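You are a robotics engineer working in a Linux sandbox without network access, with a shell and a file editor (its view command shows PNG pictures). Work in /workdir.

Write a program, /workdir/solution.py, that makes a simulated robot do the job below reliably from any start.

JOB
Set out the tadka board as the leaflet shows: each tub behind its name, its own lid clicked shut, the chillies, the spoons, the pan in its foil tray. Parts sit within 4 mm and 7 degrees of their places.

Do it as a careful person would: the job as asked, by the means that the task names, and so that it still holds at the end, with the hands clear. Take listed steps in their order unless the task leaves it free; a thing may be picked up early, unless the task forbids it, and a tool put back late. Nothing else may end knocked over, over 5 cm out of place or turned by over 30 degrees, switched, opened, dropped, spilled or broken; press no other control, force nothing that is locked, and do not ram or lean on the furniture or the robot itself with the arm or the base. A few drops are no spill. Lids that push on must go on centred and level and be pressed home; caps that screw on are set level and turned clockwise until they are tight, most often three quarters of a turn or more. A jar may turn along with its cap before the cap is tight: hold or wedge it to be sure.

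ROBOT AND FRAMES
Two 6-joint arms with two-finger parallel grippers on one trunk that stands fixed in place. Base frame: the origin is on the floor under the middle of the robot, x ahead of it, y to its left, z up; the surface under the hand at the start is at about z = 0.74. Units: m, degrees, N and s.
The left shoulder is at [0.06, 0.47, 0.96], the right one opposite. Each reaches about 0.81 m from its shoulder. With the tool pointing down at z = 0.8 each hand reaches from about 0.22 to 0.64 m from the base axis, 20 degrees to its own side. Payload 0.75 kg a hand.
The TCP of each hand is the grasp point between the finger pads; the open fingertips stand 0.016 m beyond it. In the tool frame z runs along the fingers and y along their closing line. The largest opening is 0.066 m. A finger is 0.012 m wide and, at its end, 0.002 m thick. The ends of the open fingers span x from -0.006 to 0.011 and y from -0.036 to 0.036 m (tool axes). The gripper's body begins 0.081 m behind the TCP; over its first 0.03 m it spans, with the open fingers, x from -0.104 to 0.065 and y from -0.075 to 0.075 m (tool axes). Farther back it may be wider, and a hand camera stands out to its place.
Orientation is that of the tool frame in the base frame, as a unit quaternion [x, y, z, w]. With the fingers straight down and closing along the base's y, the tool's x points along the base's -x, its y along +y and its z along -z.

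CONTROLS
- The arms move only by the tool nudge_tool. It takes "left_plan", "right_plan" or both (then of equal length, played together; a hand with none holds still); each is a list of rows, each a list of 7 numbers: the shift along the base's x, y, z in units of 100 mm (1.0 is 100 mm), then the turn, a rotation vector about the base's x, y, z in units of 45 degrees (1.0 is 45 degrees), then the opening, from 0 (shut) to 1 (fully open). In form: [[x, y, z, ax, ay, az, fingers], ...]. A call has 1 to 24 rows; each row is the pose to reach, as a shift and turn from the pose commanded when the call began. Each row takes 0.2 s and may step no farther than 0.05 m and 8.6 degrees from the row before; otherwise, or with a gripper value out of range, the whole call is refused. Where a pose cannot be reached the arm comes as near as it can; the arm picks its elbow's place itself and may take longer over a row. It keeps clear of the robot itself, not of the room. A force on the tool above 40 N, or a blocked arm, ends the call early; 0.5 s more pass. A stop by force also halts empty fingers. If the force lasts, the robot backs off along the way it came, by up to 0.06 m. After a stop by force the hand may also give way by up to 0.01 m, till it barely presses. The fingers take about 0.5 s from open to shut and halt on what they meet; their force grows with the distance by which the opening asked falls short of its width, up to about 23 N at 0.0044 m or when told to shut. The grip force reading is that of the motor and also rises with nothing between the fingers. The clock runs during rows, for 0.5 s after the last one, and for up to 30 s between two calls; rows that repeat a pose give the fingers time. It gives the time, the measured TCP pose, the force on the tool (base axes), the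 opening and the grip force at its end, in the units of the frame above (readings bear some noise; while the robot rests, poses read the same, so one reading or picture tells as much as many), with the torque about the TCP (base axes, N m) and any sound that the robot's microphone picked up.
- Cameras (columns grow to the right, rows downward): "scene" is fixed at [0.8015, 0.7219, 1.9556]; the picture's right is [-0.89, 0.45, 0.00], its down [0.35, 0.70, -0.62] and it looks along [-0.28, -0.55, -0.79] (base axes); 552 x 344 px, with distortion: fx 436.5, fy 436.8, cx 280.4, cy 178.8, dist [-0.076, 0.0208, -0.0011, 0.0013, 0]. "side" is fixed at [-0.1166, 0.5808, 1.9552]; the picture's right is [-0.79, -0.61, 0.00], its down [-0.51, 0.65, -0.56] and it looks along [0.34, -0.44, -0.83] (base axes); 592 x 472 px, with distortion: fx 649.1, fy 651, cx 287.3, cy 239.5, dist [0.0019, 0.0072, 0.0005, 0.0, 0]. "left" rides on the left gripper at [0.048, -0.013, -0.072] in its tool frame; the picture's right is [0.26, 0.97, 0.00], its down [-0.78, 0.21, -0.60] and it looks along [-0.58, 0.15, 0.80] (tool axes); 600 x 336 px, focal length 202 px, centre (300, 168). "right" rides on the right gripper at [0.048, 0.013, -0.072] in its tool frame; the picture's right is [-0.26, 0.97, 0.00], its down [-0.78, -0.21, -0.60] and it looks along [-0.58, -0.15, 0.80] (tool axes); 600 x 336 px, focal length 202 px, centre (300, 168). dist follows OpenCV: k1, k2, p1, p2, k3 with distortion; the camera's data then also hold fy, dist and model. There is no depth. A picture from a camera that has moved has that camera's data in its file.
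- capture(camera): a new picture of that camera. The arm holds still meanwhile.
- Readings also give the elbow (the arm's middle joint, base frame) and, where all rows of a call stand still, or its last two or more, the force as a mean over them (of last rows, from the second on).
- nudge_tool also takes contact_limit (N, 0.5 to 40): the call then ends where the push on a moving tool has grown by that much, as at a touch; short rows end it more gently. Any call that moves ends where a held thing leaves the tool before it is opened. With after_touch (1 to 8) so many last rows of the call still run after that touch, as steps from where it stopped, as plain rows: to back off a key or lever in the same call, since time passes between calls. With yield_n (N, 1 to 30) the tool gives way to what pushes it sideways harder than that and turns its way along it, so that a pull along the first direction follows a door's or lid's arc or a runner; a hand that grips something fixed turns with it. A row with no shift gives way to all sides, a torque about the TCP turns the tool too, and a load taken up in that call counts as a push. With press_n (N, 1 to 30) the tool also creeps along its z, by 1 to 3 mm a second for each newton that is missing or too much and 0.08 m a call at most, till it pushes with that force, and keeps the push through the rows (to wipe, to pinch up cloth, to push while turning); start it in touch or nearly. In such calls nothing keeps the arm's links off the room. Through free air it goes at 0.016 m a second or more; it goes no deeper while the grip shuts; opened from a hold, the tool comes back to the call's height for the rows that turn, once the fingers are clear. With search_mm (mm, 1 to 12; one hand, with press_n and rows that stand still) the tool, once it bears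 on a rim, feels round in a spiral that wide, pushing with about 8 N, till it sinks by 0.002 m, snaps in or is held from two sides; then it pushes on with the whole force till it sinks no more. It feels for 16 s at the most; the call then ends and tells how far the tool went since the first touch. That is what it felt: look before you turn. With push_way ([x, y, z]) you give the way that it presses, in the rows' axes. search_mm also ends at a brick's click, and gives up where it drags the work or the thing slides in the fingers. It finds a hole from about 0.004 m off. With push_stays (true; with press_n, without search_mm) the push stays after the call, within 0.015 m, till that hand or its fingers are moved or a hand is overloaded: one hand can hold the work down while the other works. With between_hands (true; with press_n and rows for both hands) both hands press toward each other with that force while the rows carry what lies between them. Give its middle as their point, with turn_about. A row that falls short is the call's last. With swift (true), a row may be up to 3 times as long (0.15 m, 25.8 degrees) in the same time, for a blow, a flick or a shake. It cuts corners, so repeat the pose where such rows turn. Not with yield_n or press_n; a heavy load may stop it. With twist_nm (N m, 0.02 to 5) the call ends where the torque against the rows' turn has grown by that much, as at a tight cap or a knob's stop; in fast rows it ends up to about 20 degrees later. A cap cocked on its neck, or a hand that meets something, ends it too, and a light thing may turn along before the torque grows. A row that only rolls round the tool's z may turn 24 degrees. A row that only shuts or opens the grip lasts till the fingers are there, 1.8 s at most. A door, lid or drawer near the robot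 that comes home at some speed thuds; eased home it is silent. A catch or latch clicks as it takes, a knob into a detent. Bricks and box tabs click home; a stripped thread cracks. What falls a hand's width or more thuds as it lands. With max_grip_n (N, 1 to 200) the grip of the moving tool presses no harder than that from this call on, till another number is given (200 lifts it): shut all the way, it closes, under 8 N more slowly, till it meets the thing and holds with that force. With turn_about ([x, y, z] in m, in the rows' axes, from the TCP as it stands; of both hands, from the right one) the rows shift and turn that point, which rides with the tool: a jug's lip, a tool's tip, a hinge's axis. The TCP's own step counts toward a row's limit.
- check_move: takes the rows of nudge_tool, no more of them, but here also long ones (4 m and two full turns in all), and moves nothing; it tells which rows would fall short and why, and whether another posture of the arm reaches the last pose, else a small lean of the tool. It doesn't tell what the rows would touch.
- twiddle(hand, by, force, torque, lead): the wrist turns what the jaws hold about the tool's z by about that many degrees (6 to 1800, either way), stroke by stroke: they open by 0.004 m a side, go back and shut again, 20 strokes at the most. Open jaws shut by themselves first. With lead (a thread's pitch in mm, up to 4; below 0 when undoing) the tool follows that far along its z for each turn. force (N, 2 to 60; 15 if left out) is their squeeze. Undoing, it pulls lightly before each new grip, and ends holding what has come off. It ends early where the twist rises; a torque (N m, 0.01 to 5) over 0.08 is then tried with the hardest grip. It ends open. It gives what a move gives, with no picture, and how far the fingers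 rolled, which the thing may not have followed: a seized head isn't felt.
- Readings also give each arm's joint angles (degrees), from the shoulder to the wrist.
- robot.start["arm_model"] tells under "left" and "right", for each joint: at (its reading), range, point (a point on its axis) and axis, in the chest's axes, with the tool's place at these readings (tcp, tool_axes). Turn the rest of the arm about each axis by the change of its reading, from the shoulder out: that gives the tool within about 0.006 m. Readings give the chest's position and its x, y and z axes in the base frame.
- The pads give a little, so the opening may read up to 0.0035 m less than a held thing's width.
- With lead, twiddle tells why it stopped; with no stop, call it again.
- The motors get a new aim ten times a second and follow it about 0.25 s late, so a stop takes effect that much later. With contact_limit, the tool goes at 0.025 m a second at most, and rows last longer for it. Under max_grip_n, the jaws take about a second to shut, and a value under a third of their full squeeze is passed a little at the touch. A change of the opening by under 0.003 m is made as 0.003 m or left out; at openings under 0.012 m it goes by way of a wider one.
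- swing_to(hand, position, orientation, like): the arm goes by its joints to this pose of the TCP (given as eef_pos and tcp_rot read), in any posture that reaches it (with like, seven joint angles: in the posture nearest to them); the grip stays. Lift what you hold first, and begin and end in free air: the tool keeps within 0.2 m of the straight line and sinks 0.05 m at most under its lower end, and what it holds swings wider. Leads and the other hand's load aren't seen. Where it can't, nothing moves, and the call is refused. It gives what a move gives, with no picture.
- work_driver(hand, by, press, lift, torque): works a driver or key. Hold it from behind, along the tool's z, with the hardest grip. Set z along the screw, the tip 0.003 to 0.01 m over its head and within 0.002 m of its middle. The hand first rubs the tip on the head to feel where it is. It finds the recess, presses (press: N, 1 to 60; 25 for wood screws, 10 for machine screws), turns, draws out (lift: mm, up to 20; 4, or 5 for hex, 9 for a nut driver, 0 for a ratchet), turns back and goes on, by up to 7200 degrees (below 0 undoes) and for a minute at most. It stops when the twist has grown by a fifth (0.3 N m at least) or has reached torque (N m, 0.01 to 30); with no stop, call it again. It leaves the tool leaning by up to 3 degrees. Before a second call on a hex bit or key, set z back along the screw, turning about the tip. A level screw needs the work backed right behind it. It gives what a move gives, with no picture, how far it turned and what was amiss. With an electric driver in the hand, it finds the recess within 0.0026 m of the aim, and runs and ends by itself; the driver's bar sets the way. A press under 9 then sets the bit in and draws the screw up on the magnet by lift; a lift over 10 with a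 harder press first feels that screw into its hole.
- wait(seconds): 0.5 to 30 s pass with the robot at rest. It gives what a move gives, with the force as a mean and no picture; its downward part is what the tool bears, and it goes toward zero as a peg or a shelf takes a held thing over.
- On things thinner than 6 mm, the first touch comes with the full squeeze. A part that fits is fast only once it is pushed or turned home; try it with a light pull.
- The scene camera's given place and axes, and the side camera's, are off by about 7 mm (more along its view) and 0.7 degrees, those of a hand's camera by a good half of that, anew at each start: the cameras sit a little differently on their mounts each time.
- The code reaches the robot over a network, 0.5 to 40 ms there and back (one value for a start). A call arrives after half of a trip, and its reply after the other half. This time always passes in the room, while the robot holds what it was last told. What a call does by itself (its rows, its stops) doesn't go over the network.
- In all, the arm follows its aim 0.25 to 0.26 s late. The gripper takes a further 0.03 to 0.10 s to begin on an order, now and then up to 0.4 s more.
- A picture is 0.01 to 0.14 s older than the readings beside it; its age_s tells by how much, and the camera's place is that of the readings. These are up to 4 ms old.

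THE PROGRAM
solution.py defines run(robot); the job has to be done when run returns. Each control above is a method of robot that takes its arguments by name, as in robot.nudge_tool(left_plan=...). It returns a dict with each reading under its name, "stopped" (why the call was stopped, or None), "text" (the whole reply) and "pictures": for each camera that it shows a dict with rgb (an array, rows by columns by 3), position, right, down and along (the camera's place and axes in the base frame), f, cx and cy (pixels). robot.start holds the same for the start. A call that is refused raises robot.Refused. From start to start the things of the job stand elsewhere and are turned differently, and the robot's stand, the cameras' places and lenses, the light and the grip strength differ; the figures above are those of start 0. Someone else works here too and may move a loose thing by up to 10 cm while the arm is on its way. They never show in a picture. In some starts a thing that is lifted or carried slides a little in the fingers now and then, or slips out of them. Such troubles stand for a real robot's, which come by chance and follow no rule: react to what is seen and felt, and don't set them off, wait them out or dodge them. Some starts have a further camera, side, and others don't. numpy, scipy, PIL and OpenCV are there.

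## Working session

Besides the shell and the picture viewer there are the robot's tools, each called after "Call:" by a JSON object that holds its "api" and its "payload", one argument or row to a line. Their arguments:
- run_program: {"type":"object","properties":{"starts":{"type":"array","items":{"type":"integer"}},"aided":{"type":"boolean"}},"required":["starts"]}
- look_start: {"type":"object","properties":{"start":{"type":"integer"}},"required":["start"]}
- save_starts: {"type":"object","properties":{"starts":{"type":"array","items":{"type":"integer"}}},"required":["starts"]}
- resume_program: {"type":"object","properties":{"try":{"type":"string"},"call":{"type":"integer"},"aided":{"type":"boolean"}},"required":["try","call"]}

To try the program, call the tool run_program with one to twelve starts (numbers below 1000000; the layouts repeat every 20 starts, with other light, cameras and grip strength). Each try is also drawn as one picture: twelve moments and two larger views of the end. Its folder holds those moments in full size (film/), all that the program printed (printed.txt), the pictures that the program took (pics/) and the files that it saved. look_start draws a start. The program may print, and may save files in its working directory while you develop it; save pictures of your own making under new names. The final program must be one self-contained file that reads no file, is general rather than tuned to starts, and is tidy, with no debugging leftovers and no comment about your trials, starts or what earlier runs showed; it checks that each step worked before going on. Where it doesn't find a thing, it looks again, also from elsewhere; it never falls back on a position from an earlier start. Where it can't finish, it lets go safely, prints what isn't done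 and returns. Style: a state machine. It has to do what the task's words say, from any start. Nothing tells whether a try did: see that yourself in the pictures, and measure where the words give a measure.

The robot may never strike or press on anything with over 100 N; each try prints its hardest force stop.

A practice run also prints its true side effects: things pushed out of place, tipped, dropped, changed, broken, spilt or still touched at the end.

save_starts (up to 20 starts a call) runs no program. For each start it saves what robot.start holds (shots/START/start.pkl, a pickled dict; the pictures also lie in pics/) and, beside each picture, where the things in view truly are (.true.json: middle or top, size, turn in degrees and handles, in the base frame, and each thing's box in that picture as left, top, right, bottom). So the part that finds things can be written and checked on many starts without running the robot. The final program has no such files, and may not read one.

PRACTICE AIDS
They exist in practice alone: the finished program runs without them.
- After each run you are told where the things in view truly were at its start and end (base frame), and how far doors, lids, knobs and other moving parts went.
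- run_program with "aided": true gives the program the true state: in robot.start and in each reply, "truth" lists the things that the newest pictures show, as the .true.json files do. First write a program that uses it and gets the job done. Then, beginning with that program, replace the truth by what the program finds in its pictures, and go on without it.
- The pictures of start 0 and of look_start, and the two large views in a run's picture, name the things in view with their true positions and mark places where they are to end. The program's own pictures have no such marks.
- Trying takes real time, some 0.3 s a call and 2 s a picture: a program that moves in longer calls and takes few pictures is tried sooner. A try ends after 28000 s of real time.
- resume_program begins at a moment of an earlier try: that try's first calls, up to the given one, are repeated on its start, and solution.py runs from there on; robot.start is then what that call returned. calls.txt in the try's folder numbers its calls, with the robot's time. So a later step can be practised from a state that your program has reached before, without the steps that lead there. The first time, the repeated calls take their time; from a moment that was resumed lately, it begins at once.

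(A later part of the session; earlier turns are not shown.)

```bash
cd /workdir; cat src/60_job.py
```

```text
# ----------------------------------------------------------------------------------------------
# The job, as a state machine.
# ----------------------------------------------------------------------------------------------
class State(enum.Enum):
    SURVEY = "look over the table, calibrate the arms and find the things"
    BRING_BOARD = "slide the board to where both hands reach it well"
    CHOOSE = "take up the next part of the leaflet"
    FIND = "look for a part that is not where it was thought to be"
    PLAN = "choose the hand, the grasp and the way"
    APPROACH = "go over the part and look at it from close by"
    GRASP = "take the part"
    CARRY = "bring it over its place"
    SET_DOWN = "lower it into its place and let go"
    PRESS = "press a lid till it clicks"
    COAX = "work the foil tray down into its recess"
    CHECK = "see that the part sits where it should"
    INSPECT = "look the whole board over"
    RECOVER = "come to a safe stand after a setback"
    FINISH = "take the hands away and report"
    END = "nothing more"


# Places of the right tool (x, y, z, heading, lean) that between them show its half of the table.
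LOOKOUTS = ((0.37, -0.11, 1.00, 20, 10), (0.43, -0.09, 0.94, 80, 15), (0.41, -0.15, 0.93, -20, 30),
            (0.47, -0.11, 0.93, 45, 25), (0.31, -0.33, 0.97, 0, 5), (0.42, -0.33, 0.96, 0, 15),
            (0.54, -0.33, 0.96, 0, 20), (0.51, -0.43, 0.96, 80, 15), (0.51, -0.27, 0.96, -70, 15),
            (0.55, -0.31, 0.96, 140, 5))
PARKED = (0.30, -0.40, 1.05, -20, 0)
PRESS_FORCES, PRESS_GAPE = (10, 16, 22, 28, 34), 20 * MM
POKE_FORCE = 1.0
NUDGES = np.array([(0, 0), (0, 1.2), (0, -1.2), (0, 2.4), (0, -2.4), (1.6, 0), (-1.6, 0), (0, 3.6), (0, -3.6)]) * MM
MOST_TRIES = 9


def mirrored(hand, x, y, z, heading, lean):
    side = -SIDES[hand]
    return pose((x, side * y, z), tool_rotation(side * heading * DEG, lean * DEG))


class Job:
    def __init__(self, robot):
        self.robot = robot
        self.calibration = Calibration(robot.start)
        self.arms = [Arm(robot, hand, self.calibration) for hand in SIDES]
        self.scene = Scene(self.calibration)
        self.part = self.transfer = self.held = self.taken = None
        self.tries = collections.Counter()

    def run(self):
        state = State.SURVEY
        while state is not State.END:
            try:
                state = getattr(self, state.name.lower())()
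            except (Setback, self.robot.Refused) as setback:
                print(f"Setback on trying to {state.value} ({self.part.name if self.part else 'board'}): {setback}")
                self.tries[State.RECOVER] += 1
                state = self.after_setback(state, setback)

    def after_setback(self, state, setback):
        if state is State.FINISH:
            return State.END
        if self.tries[State.RECOVER] > 60:
            return State.FINISH
        only_shifted = isinstance(setback, Slip) and self.held is not None and self.holds()
        return State.CARRY if only_shifted else State.RECOVER

    # Moving and looking -----------------------------------------------------------------------
    def way(self, arm, target):
        carried = [] if self.held is None else [self.part]
        load = apply(self.held, self.part.load) if carried else ()
        solids = self.scene.supports() + self.scene.obstacles(*carried)
        return route(arm, arm.tool, target, solids, max(arm.width, arm.opening), load)

    def travel(self, arm, target):
        arm.limber_up()
        way = self.way(arm, target)
        if way is None:
            raise Setback("there is no clear way")
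        arm.move(*way, stride=0.035 if self.held is None else 0.025)

    def park(self, *arms):
        for arm in arms:
            target = mirrored(arm.hand, *PARKED)
            if norm(arm.tool[:3, 3] - target[:3, 3]) > 0.03:
                self.travel(arm, target)

    def take_turn(self, arm):
        """Gives the table to this arm, with its fingers open."""
        self.park(*(other for other in self.arms if other is not arm))
        arm.opening = FULL_OPENING

    def look(self, arm):
        view = arm.view(arm.picture(), arm.q)
        self.scene.watch_board(view)
        return view

    def look_at(self, point, heading, distance=0.2, leans=(20, 35, 5)):
        """A view of the point from as near this heading as the nearer hand can have it: a list of one or none."""
        arm = min(self.arms, key=lambda arm: norm(point - shoulder(arm.hand))) if self.transfer is None else self.transfer.arm
        self.take_turn(arm)
        for turn, lean in itertools.product((0, 20, -20, 40, -40, 60, -60), leans):
            tool = viewpoint(point, heading + turn * DEG, lean * DEG, distance)
            if slack(arm.joints(tool)) > 12 * DEG and self.way(arm, tool):
                self.travel(arm, tool)
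                return [self.look(arm)]
        return []

    def overview(self):
        """For a part too large to be seen whole from where it is taken, two views from farther off."""
        point = apply(self.part.place, 0.02 * UP)
        outward = math.atan2(*(point - shoulder(self.transfer.arm.hand))[1::-1])
        return [view for side in (-1, 1) if self.part.large
                for view in self.look_at(point, outward + side * 45 * DEG, 0.19, (20, 30, 5))]

    def tour(self):
        """Views of the whole table, each time from somewhat other places."""
        self.tries[State.SURVEY] += 1
        offset = 0.03 * min(1, self.tries[State.SURVEY] - 1) * bearings(2.4 * self.tries[State.SURVEY])
        views = []
        for arm in sorted(self.arms, key=lambda arm: -norm(arm.tool[:3, 3] - mirrored(arm.hand, *PARKED)[:3, 3])):
            self.take_turn(arm)
            shots = []
            for lookout in LOOKOUTS:
                tool = shifted(mirrored(arm.hand, *lookout), offset)
                while slack(arm.joints(tool)) < 10 * DEG and tool[0, 3] > 0.3:
                    tool = shifted(tool, 0.01 * unit((shoulder(arm.hand) - tool[:3, 3]) * (1, 1, 0)))
                if self.way(arm, tool):
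                    self.travel(arm, tool)
                    shots.append((arm.picture(), arm.q))
            if self.tries[State.SURVEY] == 1:
                arm.calibrate_mount([picture for picture, _ in shots])
            for shot in shots:
                views.append(arm.view(*shot))
                self.scene.watch_board(views[-1])
        for view in views:
            view.camera = self.calibration.camera(view.hand, view.q)
        return views

    # Holding a part ---------------------------------------------------------------------------
    def holds(self):
        arm, part = self.transfer.arm, self.part
        least, most = max(0.4 * part.girth, part.girth - 6 * MM), min(part.gape - 4 * MM, part.girth + 9 * MM)
        return arm.grip > 0.6 and least < arm.width < most

    def way_in(self, nudge=(0.0, 0.0)):
        """The tool's poses on the held part's way into its target."""
        if not self.holds():
            raise Setback("it has slipped out")
        target = self.scene.board.place @ shifted(self.transfer.target, (*nudge, 0))
        return target @ np.array(self.part.way_in(self.transfer.target)) @ inverse(self.held)

    def see_held(self, lifted=True):
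        """Looks how the part lies in the fingers now."""
        arm, part = self.transfer.arm, self.part
        part.place = arm.tool @ self.held
        view = self.look(arm)
        tool, tip = arm.tool, apply(arm.tool, FINGERTIP)
        guesses, leeway = part.in_grip(tool, tool @ self.taken, lifted)
        fit = max((fit_outline([view], part.shape, guess, leeway, tip, 20, tries=3) for guess in guesses),
                  key=lambda fit: fit.merit)
        if fit.share > 0.6 and fit.seen > 12:
            self.held = inverse(tool) @ fit.place
            if isinstance(part, Tub):
                turn = part.label_turn(fit.place, [view], [])
                if part.legible and abs(turn) < 25 * DEG:
                    self.held = self.held @ pose(rotation=rot_z(turn))

    def lower(self, nudge):
        """Lowers the part till it is in or stands on something; gives its height over its target."""
        arm = self.transfer.arm
        tools = self.way_in(nudge)
        sunk = 0.0
        for tool in tools[1:]:
            for _ in range(4):
                with contextlib.suppress(Slip):
                    arm.move(raised(tool, sunk), stride=0.007, free=False)
                    break
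                sunk = 0.0
            if not self.holds():
                return 0.0
            over = arm.tool[2, 3] - tool[2, 3]
            if over > 8 * MM:
                break
            sunk = max(0.0, sunk - 0.7 * over)
        return arm.tool[2, 3] - tools[-1][2, 3] + self.part.drop

    def let_go(self, arm, gape):
        arm.set_opening(gape, rows=2)
        self.held = None
        self.calibration.loosen_board(0.5 * MM)
        arm.move(*(arm.within_reach(backed(arm.tool, length)) for length in (0.015, STANDOFF)), stride=0.02)

    def in_place(self, part):
        """Tells whether the part sits well; after several tries, whether it sits well enough."""
        return part.sits(self.scene.board.place, strict=self.tries[part] < 3 and self.tries[part, State.COAX] < 6)

    def still_there(self, part, views):
        """Tells whether a part is as it was left; in doubt it is looked at from closer by."""
        left_at = part.place
        for turns in ((), (-25, 25), (0, 50, -50)):
            views = [view for turn in turns for view in self.look_at(
                part.centre, yaw_of(self.scene.board.place) + (90 + turn) * DEG, 0.17, (30, 45, 15))] or views
            part.place = left_at
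            found = self.scene.refit(part, views)
            if found and part.sits(self.scene.board.place, strict=False):
                return True
        if not found:
            part.lose()
        return False

    # The states -------------------------------------------------------------------------------
    def survey(self):
        views = self.tour()
        if self.scene.board.place is None:
            return State.SURVEY if self.tries[State.SURVEY] < 3 else State.FINISH
        self.scene.search_all(views)
        self.scene.fence_off()
        return State.CHOOSE

    def bring_board(self):
        self.tries[State.BRING_BOARD] += 1
        board, planner = self.scene.board, BoardPlanner(self.scene, self.arms)
        way = planner.way()
        grips = way and planner.grips(way)
        if not grips:
            self.tries[State.BRING_BOARD] = MOST_TRIES
            return State.CHOOSE
        grasps, way = grips
        self.take_turn(self.arms[0])
        for arm, grasp in zip(self.arms, grasps):
            arm.opening = FULL_OPENING
            self.travel(arm, backed(board.place @ grasp, STANDOFF))
            self.look(arm)
        if norm(twist_between(way[0], board.place)[3:]) > 8 * MM:
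            return State.CHOOSE
        for arm, grasp in zip(self.arms, grasps):
            arm.set_opening(board.gape)
            arm.move(board.place @ grasp, stride=0.015, free=False)
            if not arm.settle(board.place @ grasp, 3.5 * MM, 3.5 * MM, tries=3):
                raise Setback("the fingers did not get round its wall")
        for arm in self.arms:
            arm.set_opening(0.0, rows=2, max_grip_n=30)
            if arm.width < 3 * MM:
                raise Setback("the fingers missed its wall")
        grasps = [inverse(way[0]) @ arm.tool for arm in self.arms]
        move_together(self.arms, [np.array(way[1:]) @ grasp for grasp in grasps])
        for arm in self.arms:
            arm.relax()
        felt = blend(*(arm.tool @ inverse(grasp) for arm, grasp in zip(self.arms, grasps)), 0.5)
        self.calibration.loosen_board(8 * MM, felt)
        self.scene.board_moved(self.calibration.board)
        for arm in self.arms:
            arm.set_opening(board.gape, rows=2)
        for arm in self.arms:
            self.let_go(arm, board.gape)
            arm.set_opening(FULL_OPENING)
            self.look(arm)
        self.park(*self.arms[1:])
        self.look_at(board.place[:3, 3] + (0, 0.02, 0), -50 * DEG, 0.26)
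        return State.CHOOSE

    def open_parts(self):
        """The parts of the leaflet's first unfinished step that can still be done."""
        for step in self.scene.steps:
            parts = [part for part in step if not part.done and self.tries[part] < MOST_TRIES
                     and (part.base is None or part.base.done)]
            if parts:
                return parts
        return []

    def choose(self):
        self.transfer = self.part = None
        for thing in (*self.scene.parts, self.scene.holder):
            if thing.place is None and self.tries[thing, State.FIND] < 3:
                self.part = thing
                return State.FIND
        if self.tries[State.BRING_BOARD] < 5 and not any(part.done for part in self.scene.parts):
            return State.BRING_BOARD
        parts = self.open_parts()
        if not parts:
            return State.INSPECT
        self.part = min(parts, key=lambda part: self.tries[part, State.PLAN])
        if self.part.place is None:
            self.tries[self.part] = MOST_TRIES
            return State.CHOOSE
        return State.PLAN

    def find(self):
        thing = self.part
        self.tries[thing, State.FIND] += 1
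        if thing.last_seen is not None:
            views, area = [], area_round(thing.last_seen, 0.15)
            for heading in (0, 70, -70):
                views += self.look_at(thing.last_seen, heading * DEG, 0.27)
            self.scene.search(thing, views, area)
            thing.last_seen = None
        else:
            self.scene.search_all(self.tour())
        if thing.place is not None:
            self.tries[thing, State.FIND] = 0
        return State.CHOOSE

    def plan(self):
        self.tries[self.part, State.PLAN] += 1
        if self.tries[self.part] >= MOST_TRIES or self.tries[self.part, State.PLAN] > 3 * MOST_TRIES:
            self.tries[self.part] = MOST_TRIES
            return State.CHOOSE
        self.transfer = Planner(self.scene, self.arms, self.part).plan()
        if self.transfer is None:
            if self.tries[self.part] % 3 == 1:
                self.part.lose()
            raise Setback("no grasp will do")
        return State.APPROACH

    def approach(self):
        arm, part, scene = self.transfer.arm, self.part, self.scene
        planned = part.place
        views = self.overview()
        self.take_turn(arm)
        self.travel(arm, backed(part.place @ self.transfer.grasp, STANDOFF))
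        views.insert(0, self.look(arm))
        if not scene.refit(part, views):
            part.lose()
            return State.CHOOSE
        if self.in_place(part) or part.jammed(scene.board.place) and not self.tries[part, State.COAX]:
            return State.CHECK
        if not scene.check_neighbours(part, views[0]):
            return State.CHOOSE
        change = twist_between(planned, part.place)
        as_planned = norm(change[3:]) < 8 * MM and norm(change[:3]) < 10 * DEG
        tool = part.place @ self.transfer.grasp
        clear = ease(arm, tool[None], part.gape, [], scene.obstacles(part, part.base)).any()
        return State.GRASP if as_planned and clear else State.PLAN

    def grasp(self):
        arm, part, grasp = self.transfer.arm, self.part, self.transfer.grasp
        self.tries[part] += 1
        self.tries[part, State.COAX] = 0
        tool = part.place @ grasp
        arm.set_opening(part.gape)
        arm.move(backed(tool, 0.022), tool, stride=0.015, free=False)
        blocked = (inverse(tool) @ arm.tool)[2, 3] < -5 * MM
        if blocked or not (arm.settle(tool, 1.6 * MM, 2 * MM, 2) or arm.settle(tool, 3 * MM, 3.5 * MM, 1)):
            raise Setback("the fingers did not get round it")
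        part.take(arm)
        if isinstance(part, Foil) and arm.width > part.FACET_WIDTH and self.tries[part, State.GRASP] % 4 < 3:
            self.tries[part, State.GRASP] += 1
            self.tries[part] -= 1
            self.let_go(arm, part.gape)
            part.place = part.place @ pose(rotation=rot_z(part.FACET_STEP))
            return State.PLAN
        self.tries[part, State.GRASP] = 0
        if not self.holds():
            raise Setback("the fingers missed it")
        off = twist_between(np.eye(4), inverse(arm.tool) @ tool) * (0, 1, 0, 1, 0, 1)
        self.held = self.taken = twisted(inverse(grasp), off, np.zeros(3))
        if len(part.swivels) > 1:
            self.see_held(lifted=False)
            self.taken, part.place = self.held, arm.tool @ self.held
        self.transfer.origin = inverse(self.scene.board.place) @ part.place
        arm.move(raised(tool, 0.02), stride=0.012, free=False)
        return State.CARRY

    def carry(self):
        self.travel(self.transfer.arm, raised(self.way_in()[0], 12 * MM))
        return State.SET_DOWN

    def set_down(self):
        arm, part = self.transfer.arm, self.part
        for nudge in NUDGES:
            for _ in range(3):
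                self.see_held()
                above = self.way_in(nudge)[0]
                near = norm(twist_between(arm.tool, above)[3:]) < 3 * MM
                arm.settle(above)
                if near:
                    break
            if self.lower(nudge) < 5.5 * MM:
                part.place = self.scene.board.place @ self.transfer.target
                self.let_go(arm, part.gape)
                return State.CHECK
            arm.move(above, stride=0.008, free=False)
        raise Setback("it does not go in")

    def press(self):
        arm, lid = self.transfer.arm, self.part
        self.tries[lid] += 1
        top = apply(lid.place, lid.HEIGHT * UP)
        outward = math.atan2(*(top - shoulder(arm.hand))[1::-1])
        turns, leans = np.radians(list(itertools.product((0, 20, -20), (0, 10, 20, 30, 40, 50)))).T
        tools = np.array([pose(top, tool_rotation(outward + turn, lean)) @ pose(-FINGER_EDGES[1])
                          for turn, lean in zip(turns, leans)])
        scores = ease(arm, tools, PRESS_GAPE, [], self.scene.obstacles(lid, lid.base)) * np.exp(-turns ** 2 - leans)
        if not scores.any():
            raise Setback("the fingers can't get at it")
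        tool = tools[scores.argmax()]
        arm.opening, arm.clicked = PRESS_GAPE, False
        self.travel(arm, raised(tool, 0.02))
        arm.settle(raised(tool, 6 * MM), 1 * MM, 2 * MM)
        arm.move(raised(tool, -3 * MM), stride=0.006, free=False)
        for force in PRESS_FORCES:
            arm.push_down(tool, force)
            lid.shut = arm.clicked
            if lid.shut:
                break
        arm.move(tool, raised(tool, 0.02), backed(tool, STANDOFF), stride=0.02, free=False)
        self.calibration.loosen_board(1 * MM)
        lid.place = raised(lid.place, -2 * MM * lid.shut)
        return State.CHECK

    def coax(self):
        foil, scene = self.part, self.scene
        self.tries[foil, State.COAX] += 1
        options = [(arm, skew, np.array([foil.poke(side, skew * DEG, self.tries[foil, State.COAX]) for side in foil.POKES]))
                   for arm in self.arms for skew in (0, -15, 15, -30, 30)]
        scores = [ease(arm, scene.board.place @ pokes[:, -1], 0.0, [], scene.obstacles(foil)).min() / (15 + abs(skew))
                  for arm, skew, pokes in options]
        if not any(scores):
            raise Setback("the fingers can't get at it")
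        arm, _, pokes = options[np.argmax(scores)]
        self.transfer.arm = arm
        self.take_turn(arm)
        self.travel(arm, raised(scene.board.place @ pokes[0, 0], 0.04))
        self.look(arm)
        arm.set_opening(0.0, rows=2, max_grip_n=10)
        for above, before, against in scene.board.place @ pokes:
            with contextlib.suppress(Slip):
                arm.move(above, blend(before, above, 0.15), stride=0.012, free=False)
                arm.settle(before, 1.5 * MM, 0.7 * MM, 3)
                arm.move(against, stride=0.003, free=False, push=POKE_FORCE * unit(against[:3, 3] - before[:3, 3]))
            with contextlib.suppress(Slip):
                arm.move(blend(before, above, 0.1), above, stride=0.008, free=False)
        self.calibration.loosen_board(1 * MM)
        arm.move(raised(above, 0.04), stride=0.02)
        return State.CHECK

    def check(self):
        arm, part, scene = self.transfer.arm, self.part, self.scene
        arm.set_opening(FULL_OPENING)
        views = [self.look(arm)]
        views = self.overview() + views
        if not scene.refit(part, views):
            part.lose()
            return State.CHOOSE
        if isinstance(part, Tub) and not part.legible and scene.on_board(part.place):
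            scene.refit(part, views + self.look_at(part.centre, yaw_of(part.place) + math.pi / 2, 0.15, (30, 40, 20)))
        if not self.in_place(part):
            hopeful = part.jammed(scene.board.place) and self.tries[part, State.COAX] < MOST_TRIES
            return State.COAX if hopeful else State.PLAN
        if isinstance(part, Lid) and not part.shut:
            return State.PRESS if self.tries[part] < MOST_TRIES else State.CHOOSE
        part.done = True
        return State.CHOOSE

    def inspect(self):
        scene, board = self.scene, self.scene.board.place
        views = []
        for x, y in ((0.074, -0.03), (0.074, 0.06), (-0.073, -0.07), (-0.073, 0.07)):
            views += self.look_at(apply(board, (x, y, 0.02)), yaw_of(board) + math.pi / 2, 0.2, (30, 45, 15))
        self.tries[State.INSPECT] += 1
        covered = [part.base for part in scene.parts if part.done]
        for part in scene.parts:
            if part.done and part not in covered and not self.still_there(part, views):
                part.done, self.tries[part] = False, 3
        return State.CHOOSE if self.open_parts() and self.tries[State.INSPECT] < 3 else State.FINISH

    def recover(self):
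        part, transfer = self.part, self.transfer
        self.tries[part] += 1
        for arm in self.arms:
            arm.limber_up()
        if self.held is not None:
            if self.holds() and transfer.target is not transfer.origin:
                transfer.target = transfer.origin
                return State.CARRY
            if self.holds():
                self.lower(NUDGES[0])
            part.place, self.held = transfer.arm.tool @ self.held, None
            part.lose()
        for arm in self.arms:
            if arm.tool[2, 3] < 0.9:
                arm.relax()
                self.let_go(arm, min(FULL_OPENING, max(arm.opening, arm.width + 10 * MM)))
        return State.CHOOSE

    def finish(self):
        for arm in self.arms:
            arm.opening = FULL_OPENING
            self.park(arm)
        return State.END


def run(robot):
    job = Job(robot)
    job.run()
    missing = [part.name for step in job.scene.steps for part in step if not part.done]
    print("Not done: " + ", ".join(missing) if missing else "The tadka board is set out.")
```

```bash
cd /workdir; cat src/26_things.py
```

```text
# ----------------------------------------------------------------------------------------------
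# The things. Each has its frame in the middle of its foot, with z up as it stands in its place.
# ----------------------------------------------------------------------------------------------
ALL_ROUND = range(0, 360, 15)
LEANS = (-30, -15, 0, 10, 20, 30, 40)


def rings(*profile, count=48):
    """The cloud of a round body, from pairs of radius and height in mm."""
    around = bearings(np.arange(count) * 2 * math.pi / count)
    return np.vstack([(radius * around + height * UP) * MM for radius, height in profile])


def pod(*stations):
    """A cloud of oval rings across x, from their x, y, half width and half height in mm."""
    angles = np.arange(16) * math.pi / 8
    return np.vstack([np.c_[np.full(16, x), y + wide * np.cos(angles), 6 + high * np.sin(angles)]
                      for x, y, wide, high in stations]) * MM


def solid_round(cloud):
    """The upright cylinder or the box that holds the cloud."""
    low, high = cloud.min(0), cloud.max(0)
    upright = low[2] == 0 and np.hypot(cloud[:, 0], cloud[:, 1]).max() < high[0] + 0.1 * MM
    return Solid(pose((low + high) / 2 * (1, 1, 0) + low * UP), high - low, upright)


@dataclass
class Grasp:
    """The tool's pose in a thing's frame, and how little that way of taking it is liked."""
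    tool: np.ndarray
    cost: float = 0.0


def pinches(point, headings, leans=LEANS, best_lean=15, depth=0.0, cost=0.0):
    """Grasps of a point; lengths are in mm and angles in degrees."""
    return [Grasp(pinch(np.array(point) * MM, heading * DEG, lean * DEG, depth * MM),
                  cost + ((lean - best_lean) / 50) ** 2) for heading in headings for lean in leans]


@dataclass
class Rest:
    """A way to lie: the pose over a point of the support, the yaws to try, and the likely supports."""
    attitude: np.ndarray
    yaws: int
    heights: tuple = (MAT_TOP, TABLE, BOARD_TOP)
    period: float = 2 * math.pi
    hidden: float = -1.0


class Thing:
    """Something to be seen and kept clear of. `place` is its pose, or None while that is unknown."""
    clouds = ()                                 # its convex pieces
    paint, step, spacing = PLAIN, EITHER, 3 * MM
    rests = (Rest(np.eye(4), 1),)
    typical_eye = UP                            # whence its outline is typical
    grain = 4 * MM                              # the step of a search for it
    leeway = spread([0, 0, 8 * DEG], [4 * MM, 4 * MM, 1.5 * MM])
    least_share = 0.5
    grasps = ()
    seats = ()                                  # ways in which it may sit in its place, in the board's frame
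    lookalikes = ()                             # turns, in degrees, that leave most of its outline the same

    def __init__(self, name):
        self.tools = np.array([grasp.tool for grasp in self.grasps])
        self.liking = np.exp([-grasp.cost for grasp in self.grasps])
        self.name, self.place, self.last_seen = name, None, None
        self.body = [solid_round(cloud) for cloud in self.clouds]
        self.points = np.vstack(self.clouds)
        low, high = self.points.min(0), self.points.max(0)
        self.middle, self.reach = (low + high) / 2, norm(high - low) / 2

    @property
    def centre(self):
        return apply(self.place, self.middle)

    def shape(self, eye):
        return Outline(self.paint).silhouette(self.clouds, eye, self.spacing, self.step)

    def accepts(self, fit):
        return fit.matched > self.least_share * (fit.seen + 10) and fit.painted > 0.35

    def solids(self):
        return [] if self.place is None else [solid.placed(self.place) for solid in self.body]

    def lose(self):
        if self.place is not None:
            self.place, self.last_seen = None, np.r_[self.centre[:2], BOARD_TOP]


class Board(Thing):
    """It is taken by the walls between its holes and its edges."""
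    clouds = (lattice((-145, 145), (-130, 130), (-26, 0)), lattice((-135.4, -10.8), (11, 93), (0, 6.2)),
              lattice((-135.3, -10.9), (103, 124.8), (0, 36)))
    rests = (Rest(np.eye(4), 60, (BOARD_TOP,)),)
    grain = 10 * MM
    leeway = spread([3 * DEG, 3 * DEG, 5 * DEG], 10 * MM)
    least_share = 0.6
    grasps = [grasp for point, heading in (((-140.5, -60, -7), 90), ((-73, -126.5, -7), 0),
                                           *(((138.7, y, -7), 90) for y in (-68, 12, 92)),
                                           *(((x, 122.2, -7), 0) for x in (38, 110)))
              for grasp in pinches(point, (heading, heading + 180))]
    gape = 30 * MM

    def shape(self, eye):
        return board_shape(eye)


class Mat(Thing):
    clouds = (lattice((-160, 160), (-125, 125), (0, 9)),)
    rests = (Rest(np.eye(4), 120, (TABLE,), math.pi),)

    def shape(self, eye):
        return Outline(PALE).rectangle(-0.16, 0.16, -0.125, 0.125, 9 * MM, 8 * MM)


class Holder(Thing):
    clouds = (lattice((-75, 75), (-13, 13), (0, 36)),)
    rests = (Rest(np.eye(4), 60, (MAT_TOP, TABLE), math.pi),)

    def shape(self, eye):
        outline = Outline(PALE).rectangle(-0.075, 0.075, -0.013, 0.013, 36 * MM, self.spacing)
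        foot = Outline().rectangle(-0.075, 0.075, -0.013, 0.013, 0, self.spacing)
        facing = ((foot.points - eye) * foot.inward).sum(1) > 0.01
        return outline.add(foot.points[facing], foot.along[facing], foot.inward[facing])


class Part(Thing):
    """A thing that goes on the board: `goal` is its place in the board's frame, `base` what it needs there."""
    girth, gape, squeeze = 0.0, 0.0, 12.0       # its width in the grip, the opening round it, the force
    socket = HOLE_DEPTH                         # how deep it goes into its place
    drop = -2 * MM                              # how far above its place the hand aims to let go
    swivels = (0,)                              # by how many degrees the shutting fingers may turn it
    any_yaw = large = False
    tolerance = 2.6 * MM

    def __init__(self, name, goal, base=None):
        super().__init__(name)
        self.goal, self.base = goal, base
        self.load = self.points[::1 + len(self.points) // 70]
        self.done = False

    def take(self, arm):
        arm.set_opening(0.0, rows=2, max_grip_n=self.squeeze)

    def in_grip(self, tool, place, lifted):
        """Guesses at its pose in the fingers that took it at this place, and how far off they may be."""
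        if lifted:
            guesses, leeway = [place], spread_along(tool[:3, :3], (1.2, 4, 1.2), (3, 0.6, 3))
        else:
            guesses = [spun(place, turn * DEG, apply(tool, FINGERTIP)) for turn in self.swivels]
            leeway = spread(0.5 * DEG, np.array([2, 2, 0.5]) * MM)
        leeway[2, 2] += (np.ptp(self.swivels) * DEG / 15) ** 2
        return guesses, leeway

    def grasp_liking(self, target):
        """How well each grasp suits the way into its goal."""
        return np.ones(len(self.tools))

    def way_in(self, target):
        """Its poses, as seen from the target, from just above that down into it."""
        heights = np.linspace(self.socket + 4 * MM, self.drop, 1 + math.ceil((self.socket - self.drop) / (11 * MM)))
        return [pose(height * UP) for height in heights]

    def miss(self, board):
        """How far it is from its goal: sideways, upward and by turn."""
        twist = twist_between(self.goal, inverse(board) @ self.place)
        return norm(twist[3:5]), twist[5], tilt_of(self.place) if self.any_yaw else norm(twist[:3])

    def jammed(self, board):
        return False

    def sits(self, board, strict):
        sideways, upward, turn = self.miss(board)
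        return (sideways < (self.tolerance if strict else 3.9 * MM) and abs(upward) < 4 * MM
                and turn < (4.5 if strict else 6.8) * DEG)


class RoundPart(Part):
    typical_eye = np.array([0.13, 0.0, 0.2])
    leeway = spread(0, [4 * MM, 4 * MM, 1.5 * MM])
    any_yaw = True


class Tub(RoundPart):
    """Its label faces -y. `legible` tells whether the last look showed the label."""
    clouds = (rings((18.6, 0), (20.1, 0.7), (20.75, 2.3), (20.75, 47.7)),)
    AROUND = bearings((np.arange(360) + 90.5) * DEG)
    WALL = 20.75 * MM * AROUND + (8 + 0.5 * np.arange(72))[:, None, None] * MM * UP
    step = RISES
    least_share = 0.42
    grasps = [grasp for heading in ALL_ROUND
              for grasp in pinches((0, 0, 31), [heading], LEANS, 25, 6, wrap((heading - 90) * DEG) ** 2 / 6)]
    girth, gape, squeeze = 41 * MM, 52 * MM, 30.0
    any_yaw = legible = False
    tolerance = 3.5 * MM

    def __init__(self, colour):
        super().__init__(f"{SPICES[colour]} tub", pose((*WELLS[colour], -HOLE_DEPTH)))
        self.colour, self.paint = colour, PAINTS[colour]

    def sits(self, board, strict):
        return super().sits(board, strict) and (self.legible or not strict)

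    def pattern(self):
        """How the points of the wall are meant to look: 1 for white, 0 for colour or ink."""
        ink = np.zeros((90, 600), np.uint8)
        cv2.putText(ink, SPICES[self.colour].upper(), (10, 70), cv2.FONT_HERSHEY_SIMPLEX, 2, 255, 8)
        x, y, wide, high = cv2.boundingRect(ink)
        half = round(32 * high / wide)
        name = cv2.resize(ink[y:y + high, x:x + wide], (100, 2 * half), interpolation=cv2.INTER_AREA)
        pattern = np.full(self.WALL.shape[:2], float(self.colour == "white"))
        pattern[21:51, 123:237] = 1
        pattern[36 - half:36 + half, 130:230] -= name[::-1] / 255
        return pattern

    def label_scores(self, place, view, solids):
        """For each degree of turn, how much the view speaks for the label lying there, or against it."""
        def soften(image, wide, high):
            return gaussian_filter(image, (2 * high, 2.76 * wide), mode=("nearest", "wrap"))

        wall, pattern = apply(place, self.WALL), self.pattern()
        sight = view.eye - wall[36]
        facing = (unit(sight) * (self.AROUND @ place[:3, :3].T)).sum(1)
        pixel, squarest = norm(sight[0]) / view.focal / MM, max(0.2, facing.max())
        weights = view.sees(wall.reshape(-1, 3), solids, 0.0).reshape(pattern.shape)
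        weights = weights * np.maximum(0, facing - 0.3 * squarest) * 0.18 / max(pixel, 0.5) ** 2
        level = np.log(view.sample(view.rgb, view.project(wall)).min(2) + 14)
        detail = np.clip(level - soften(level * weights, 4, 4) / (soften(weights, 4, 4) + 1e-8), -0.6, 0.6)
        model = 0.55 * (soften(pattern, 0.7 * pixel, 0.7 * pixel / squarest) - soften(pattern, 4, 4))
        gains, costs = np.fft.rfft(2 * weights * detail), np.fft.rfft(weights)
        shapes, sizes = np.fft.rfft(model).conj(), np.fft.rfft(model ** 2).conj()
        return np.max([np.fft.irfft((gains * np.roll(shapes, rise, 0) - costs * np.roll(sizes, rise, 0)).sum(0))
                       for rise in range(-6, 7, 2)], 0)

    def label_turn(self, place, views, solids):
        """By how much the tub is turned from this place; an unseen label lies where the views don't reach."""
        scores = sum((self.label_scores(place, view, solids) for view in views), np.zeros(360))
        self.legible = scores.max() > 0.7
        if not self.legible:
            scores = gaussian_filter(scores, 25, mode="wrap") + 0.7 * (np.arange(360) == 0)
        return wrap(scores.argmax() * DEG)


class Lid(RoundPart):
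    HEIGHT = 12.8 * MM
    SEAT = 38.3 * MM
    clouds = (rings((23.7, 0), (23.7, 11.6), (23.3, 12.4), (22.5, 12.8)),)
    step, spacing = RISES, 2.5 * MM
    grasps = pinches((0, 0, 5.5), ALL_ROUND)
    girth, gape, squeeze = 46.5 * MM, 58 * MM, 30.0
    socket, drop = 9.5 * MM, -1 * MM
    tolerance = 3.8 * MM

    def __init__(self, tub):
        super().__init__(f"{tub.colour} lid", raised(tub.goal, self.SEAT), tub)
        self.paint, self.shut = tub.paint, False

    def sits(self, board, strict):
        return self.miss(board)[0] < 12 * MM if self.shut else super().sits(board, strict)


class Chilli(Part):
    """Its tip points along +x. Where there is little room it is taken askew, and may turn in the grip."""
    clouds = (pod((-29.5, 3.4, 1.8, 1.7), (-28, 3.1, 5, 3.8), (-19, 1.1, 7.3, 4.8)),
              pod((-21, 1.2, 6.7, 4.5), (-12, 0.2, 9.6, 5.2), (-6, -0.5, 8.1, 5.2), (-1, -0.7, 5.8, 5)),
              pod((-3, -0.7, 5.8, 5), (8, -0.2, 8, 5), (18, 0.9, 5.3, 4.1), (30, 2.8, 0.9, 0.4)))
    paint, step, spacing = PAINTS["maroon"], RISES, 2.2 * MM
    rests = (Rest(np.eye(4), 24),)
    swivels = range(-54, 55, 9)
    grasps = [grasp for skew in (0, -12, 12, -24, 24, -36, 36)
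              for grasp in pinches((-10, 0, 5), (skew, 180 + skew), cost=math.sqrt(abs(skew) / 25))]
    girth, gape, squeeze = 18.2 * MM, 36 * MM, 4.0
    socket, drop = TRAY_TOP - TRAY_FLOOR, 1.5 * MM

    def __init__(self, name, groove):
        super().__init__(name, pose((groove, GROOVE_Y, TRAY_FLOOR), rot_z(math.pi / 2)))


class Spoon(Part):
    """Its hollow faces -y. It is taken by the edges of its handle."""
    spacing = 2.2 * MM
    typical_eye = np.array([0.0, -1.0, 0.1])
    leeway = spread([1.5 * DEG, 1.5 * DEG, 5 * DEG], [4 * MM, 4 * MM, 1.5 * MM])
    grasps = (pinches((0, 0, 48), [90], (29, 33), 40, 4, 0.3) + pinches((0, 0, 53), [90], (37, 45, 55, 65), 40, 4)
              + pinches((0, 0, 66), [90], (37, 45, 55, 65, 80, 95, 110, 125), 40, 4, 0.15))
    girth, gape, squeeze = 10 * MM, 19 * MM, 30.0
    socket, drop = RAIL_TOP - SLOT_FLOOR, -1 * MM
    tolerance = 3.5 * MM

    def __init__(self, name, slot, length, radius, depth):
        self.bowl = pose((0, -0.7 * MM, (length - radius) * MM), rot_x(-math.pi / 2))
        self.radius = radius * MM
        cap = rings(*[(radius * math.cos(a), depth * math.sin(a)) for a in np.arange(5) * 21 * DEG], count=24)
        handle = [lattice((-half, half), (-1, 1), [z])
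                  for half, z in ((5.8, 0), (6, 33), (4.2, length - 2 * radius + 1))]
        self.clouds = (np.vstack(handle), apply(self.bowl, cap))
        standing = Rest(pose((0, 0, 4 * MM), rot_z(math.pi)), 6, (MAT_TOP,), math.pi, hidden=36 * MM)
        face_up = pose((0, 0, 1 * MM), rot_x(math.atan2(depth - 1.7, length - radius) - math.pi / 2))
        face_down = pose((0, 0, 1.7 * MM), rot_z(math.pi) @ rot_x(math.pi / 2))
        self.rests = (standing, *(Rest(shifted(attitude, [0, -self.bowl[2, 3], 0]), 48)
                                  for attitude in (face_up, face_down)))
        super().__init__(name, pose((slot, SLOT_Y, SLOT_FLOOR)))
        self.body[1] = Solid(self.bowl, np.array([2 * radius, 2 * radius, depth]) * MM, True)

    def shape(self, eye):
        count = round(5 * self.radius / self.spacing) if eye[1] < 0 else 0
        hollow = Outline(Paint(contrast=0.08)).arc((0, 0, 0), self.radius, count, FALLS).placed(self.bowl)
        return hollow.silhouette(self.clouds, eye, self.spacing)

    def miss(self, board):
        """Its turn about the handle is left to the slot."""
        sideways, upward, turn = super().miss(board)
        return sideways, upward, tilt_of(self.place) if turn < 20 * DEG else turn


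class Foil(RoundPart):
    """It is taken by a facet of its wall, gently. It fits its recess so tightly that it jams at a slant
    on its way in. So it is set down with a chosen side low, and that side is then poked from within."""
    clouds = (rings((60.5, 0), (60.5, 27)),)
    grasps = [Grasp(spun(grasp.tool, turn * DEG, np.zeros(3)), grasp.cost)
              for turn in np.arange(16) * 22.5 for grasp in pinches((59, 0, 16.5), (-90, 90), best_lean=25)]
    girth, gape, squeeze, drop = 2.8 * MM, 24 * MM, 5.0, 1 * MM
    FACET_WIDTH, FACET_STEP = 3.35 * MM, 7.5 * DEG
    LOW_SIDE = 225 * DEG
    POKES = LOW_SIDE + np.radians([0, 30, 0, 25, 10])
    large = True
    tolerance = 3.3 * MM

    def __init__(self):
        super().__init__("foil tray", pose((*FOIL_SEAT, -HOLE_DEPTH)))
        self.seats = [self.goal, raised(self.goal, 10 * MM)]
        self.seats += [self.goal @ self.dipped(low, tilt, shift, 0) for low in np.arange(8) * 45 * DEG
                       for tilt, shift in ((6, 0), (10, -10))]

    @staticmethod
    def dipped(side, tilt, shift, height):
        """Its pose with the edge on one side lowest, at this height and this far beyond its place."""
        low = bearings(side)
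        return twisted(np.eye(4), np.r_[np.cross(UP, low) * tilt * DEG, (low * shift + UP * height) * MM], 0.06 * low)

    def take(self, arm):
        arm.nip(self.squeeze)

    def in_grip(self, tool, place, lifted):
        """It droops, and it swings sideways as its wall lines up with the fingers."""
        tip = apply(tool, FINGERTIP)
        near = unit(tip - place[:3, 3] - place[:3, 2] * ((tip - place[:3, 3]) @ place[:3, 2]))
        along = np.cross(place[:3, 2], near)
        guesses = [twisted(place, np.r_[-along * droop * DEG, along * swing * MM], tip)
                   for droop in (0, 3, 6) for swing in (-5, 0, 5)]
        return guesses, spread_along(np.array([near, along, place[:3, 2]]).T, (3, 3, 0.01), (1.2, 3, 2.5))

    def grasp_liking(self, target):
        """It is best held at the side that is to be low, and else close to that."""
        sides = unit(self.tools[:, :2] @ np.r_[FINGERTIP, 1]) @ target[:2, :2].T
        off = np.abs(wrap(np.arctan2(sides[:, 1], sides[:, 0]) - self.LOW_SIDE))
        return np.exp(-off / (35 * DEG)) * (off < 50 * DEG)

    def way_in(self, target):
        if norm(target[:3, 3] - self.goal[:3, 3]) > 1 * MM:
            return super().way_in(target)
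        return [self.dipped(self.LOW_SIDE - yaw_of(target), 5, -4, height) for height in (24, 10, self.drop / MM)]

    def poke(self, side, skew, tries):
        """The shut fingers' poses above the wall's foot, before it and against it, in the board's frame.
        The lower they push, the better it works, so they go a little nearer to the floor at each try."""
        out = bearings(side)
        rotation = from_rotvec(np.cross(out, UP) * (14 * DEG + abs(skew) / 3)) @ tool_rotation(side + math.pi + skew, 0)
        height = max(4.8, 7.5 - 0.7 * tries) + 6 * (1 - math.cos(side - self.LOW_SIDE)) + abs(skew) / (35 * DEG)
        return np.array([self.goal @ pose((radius * out + level * UP) * MM, rotation) @ pose(-FINGER_EDGES[1])
                         for radius, level in ((46, 24), (51, height), (58.7, height))])

    def sits(self, board, strict):
        _, upward, tilt = self.miss(board)
        return super().sits(board, strict) and upward + 0.06 * tilt < (5.5 if strict else 7.5) * MM

    def jammed(self, board):
        """Tells whether its low side is in the recess, where it can be poked."""
        place = inverse(board @ self.goal) @ self.place
        return norm(place[:2, 3]) < 12 * MM and apply(place, 0.06 * bearings(self.LOW_SIDE))[2] < 5.5 * MM

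    def shape(self, eye):
        outline = Outline(PALE).arc((0, 0, 27.6 * MM), 60.2 * MM, 96)
        toward = math.atan2(eye[1], eye[0])
        outline.arc((0, 0, 5.5 * MM), 59 * MM, 30, middle=toward + math.pi, span=2.4)
        if math.hypot(eye[0], eye[1]) > 0.08:
            outline.arc((0, 0, 0), 59.6 * MM, 16, middle=toward, span=1.3)
        return outline


class Pan(Part):
    """Its handle points along +x."""
    clouds = (rings((47, 0), (53, 8), (53, 37)),
              np.vstack([lattice((70, 146), (-8.2, 8.2), (31, 43)), lattice((70, 146), (-10.2, 10.2), (33, 41))]))
    rests = (Rest(np.eye(4), 36),)
    lookalikes = range(8, 360, 8)
    grain = 6 * MM
    grasps = pinches((80, 0, 35), (0, 180), depth=3)
    girth, gape, squeeze = 21.5 * MM, 36 * MM, 30.0
    socket = 27 * MM
    large = True
    tolerance = 2.3 * MM

    def __init__(self, foil):
        super().__init__("pan", raised(foil.goal, 4.5 * MM) @ pose(rotation=rot_z(-math.pi / 2)), foil)

    def shape(self, eye):
        rim = Outline().arc((0, 0, 36.7 * MM), 50.4 * MM, 90, FALLS)
        return rim.silhouette(self.clouds[1:], eye, self.spacing, FALLS)
```

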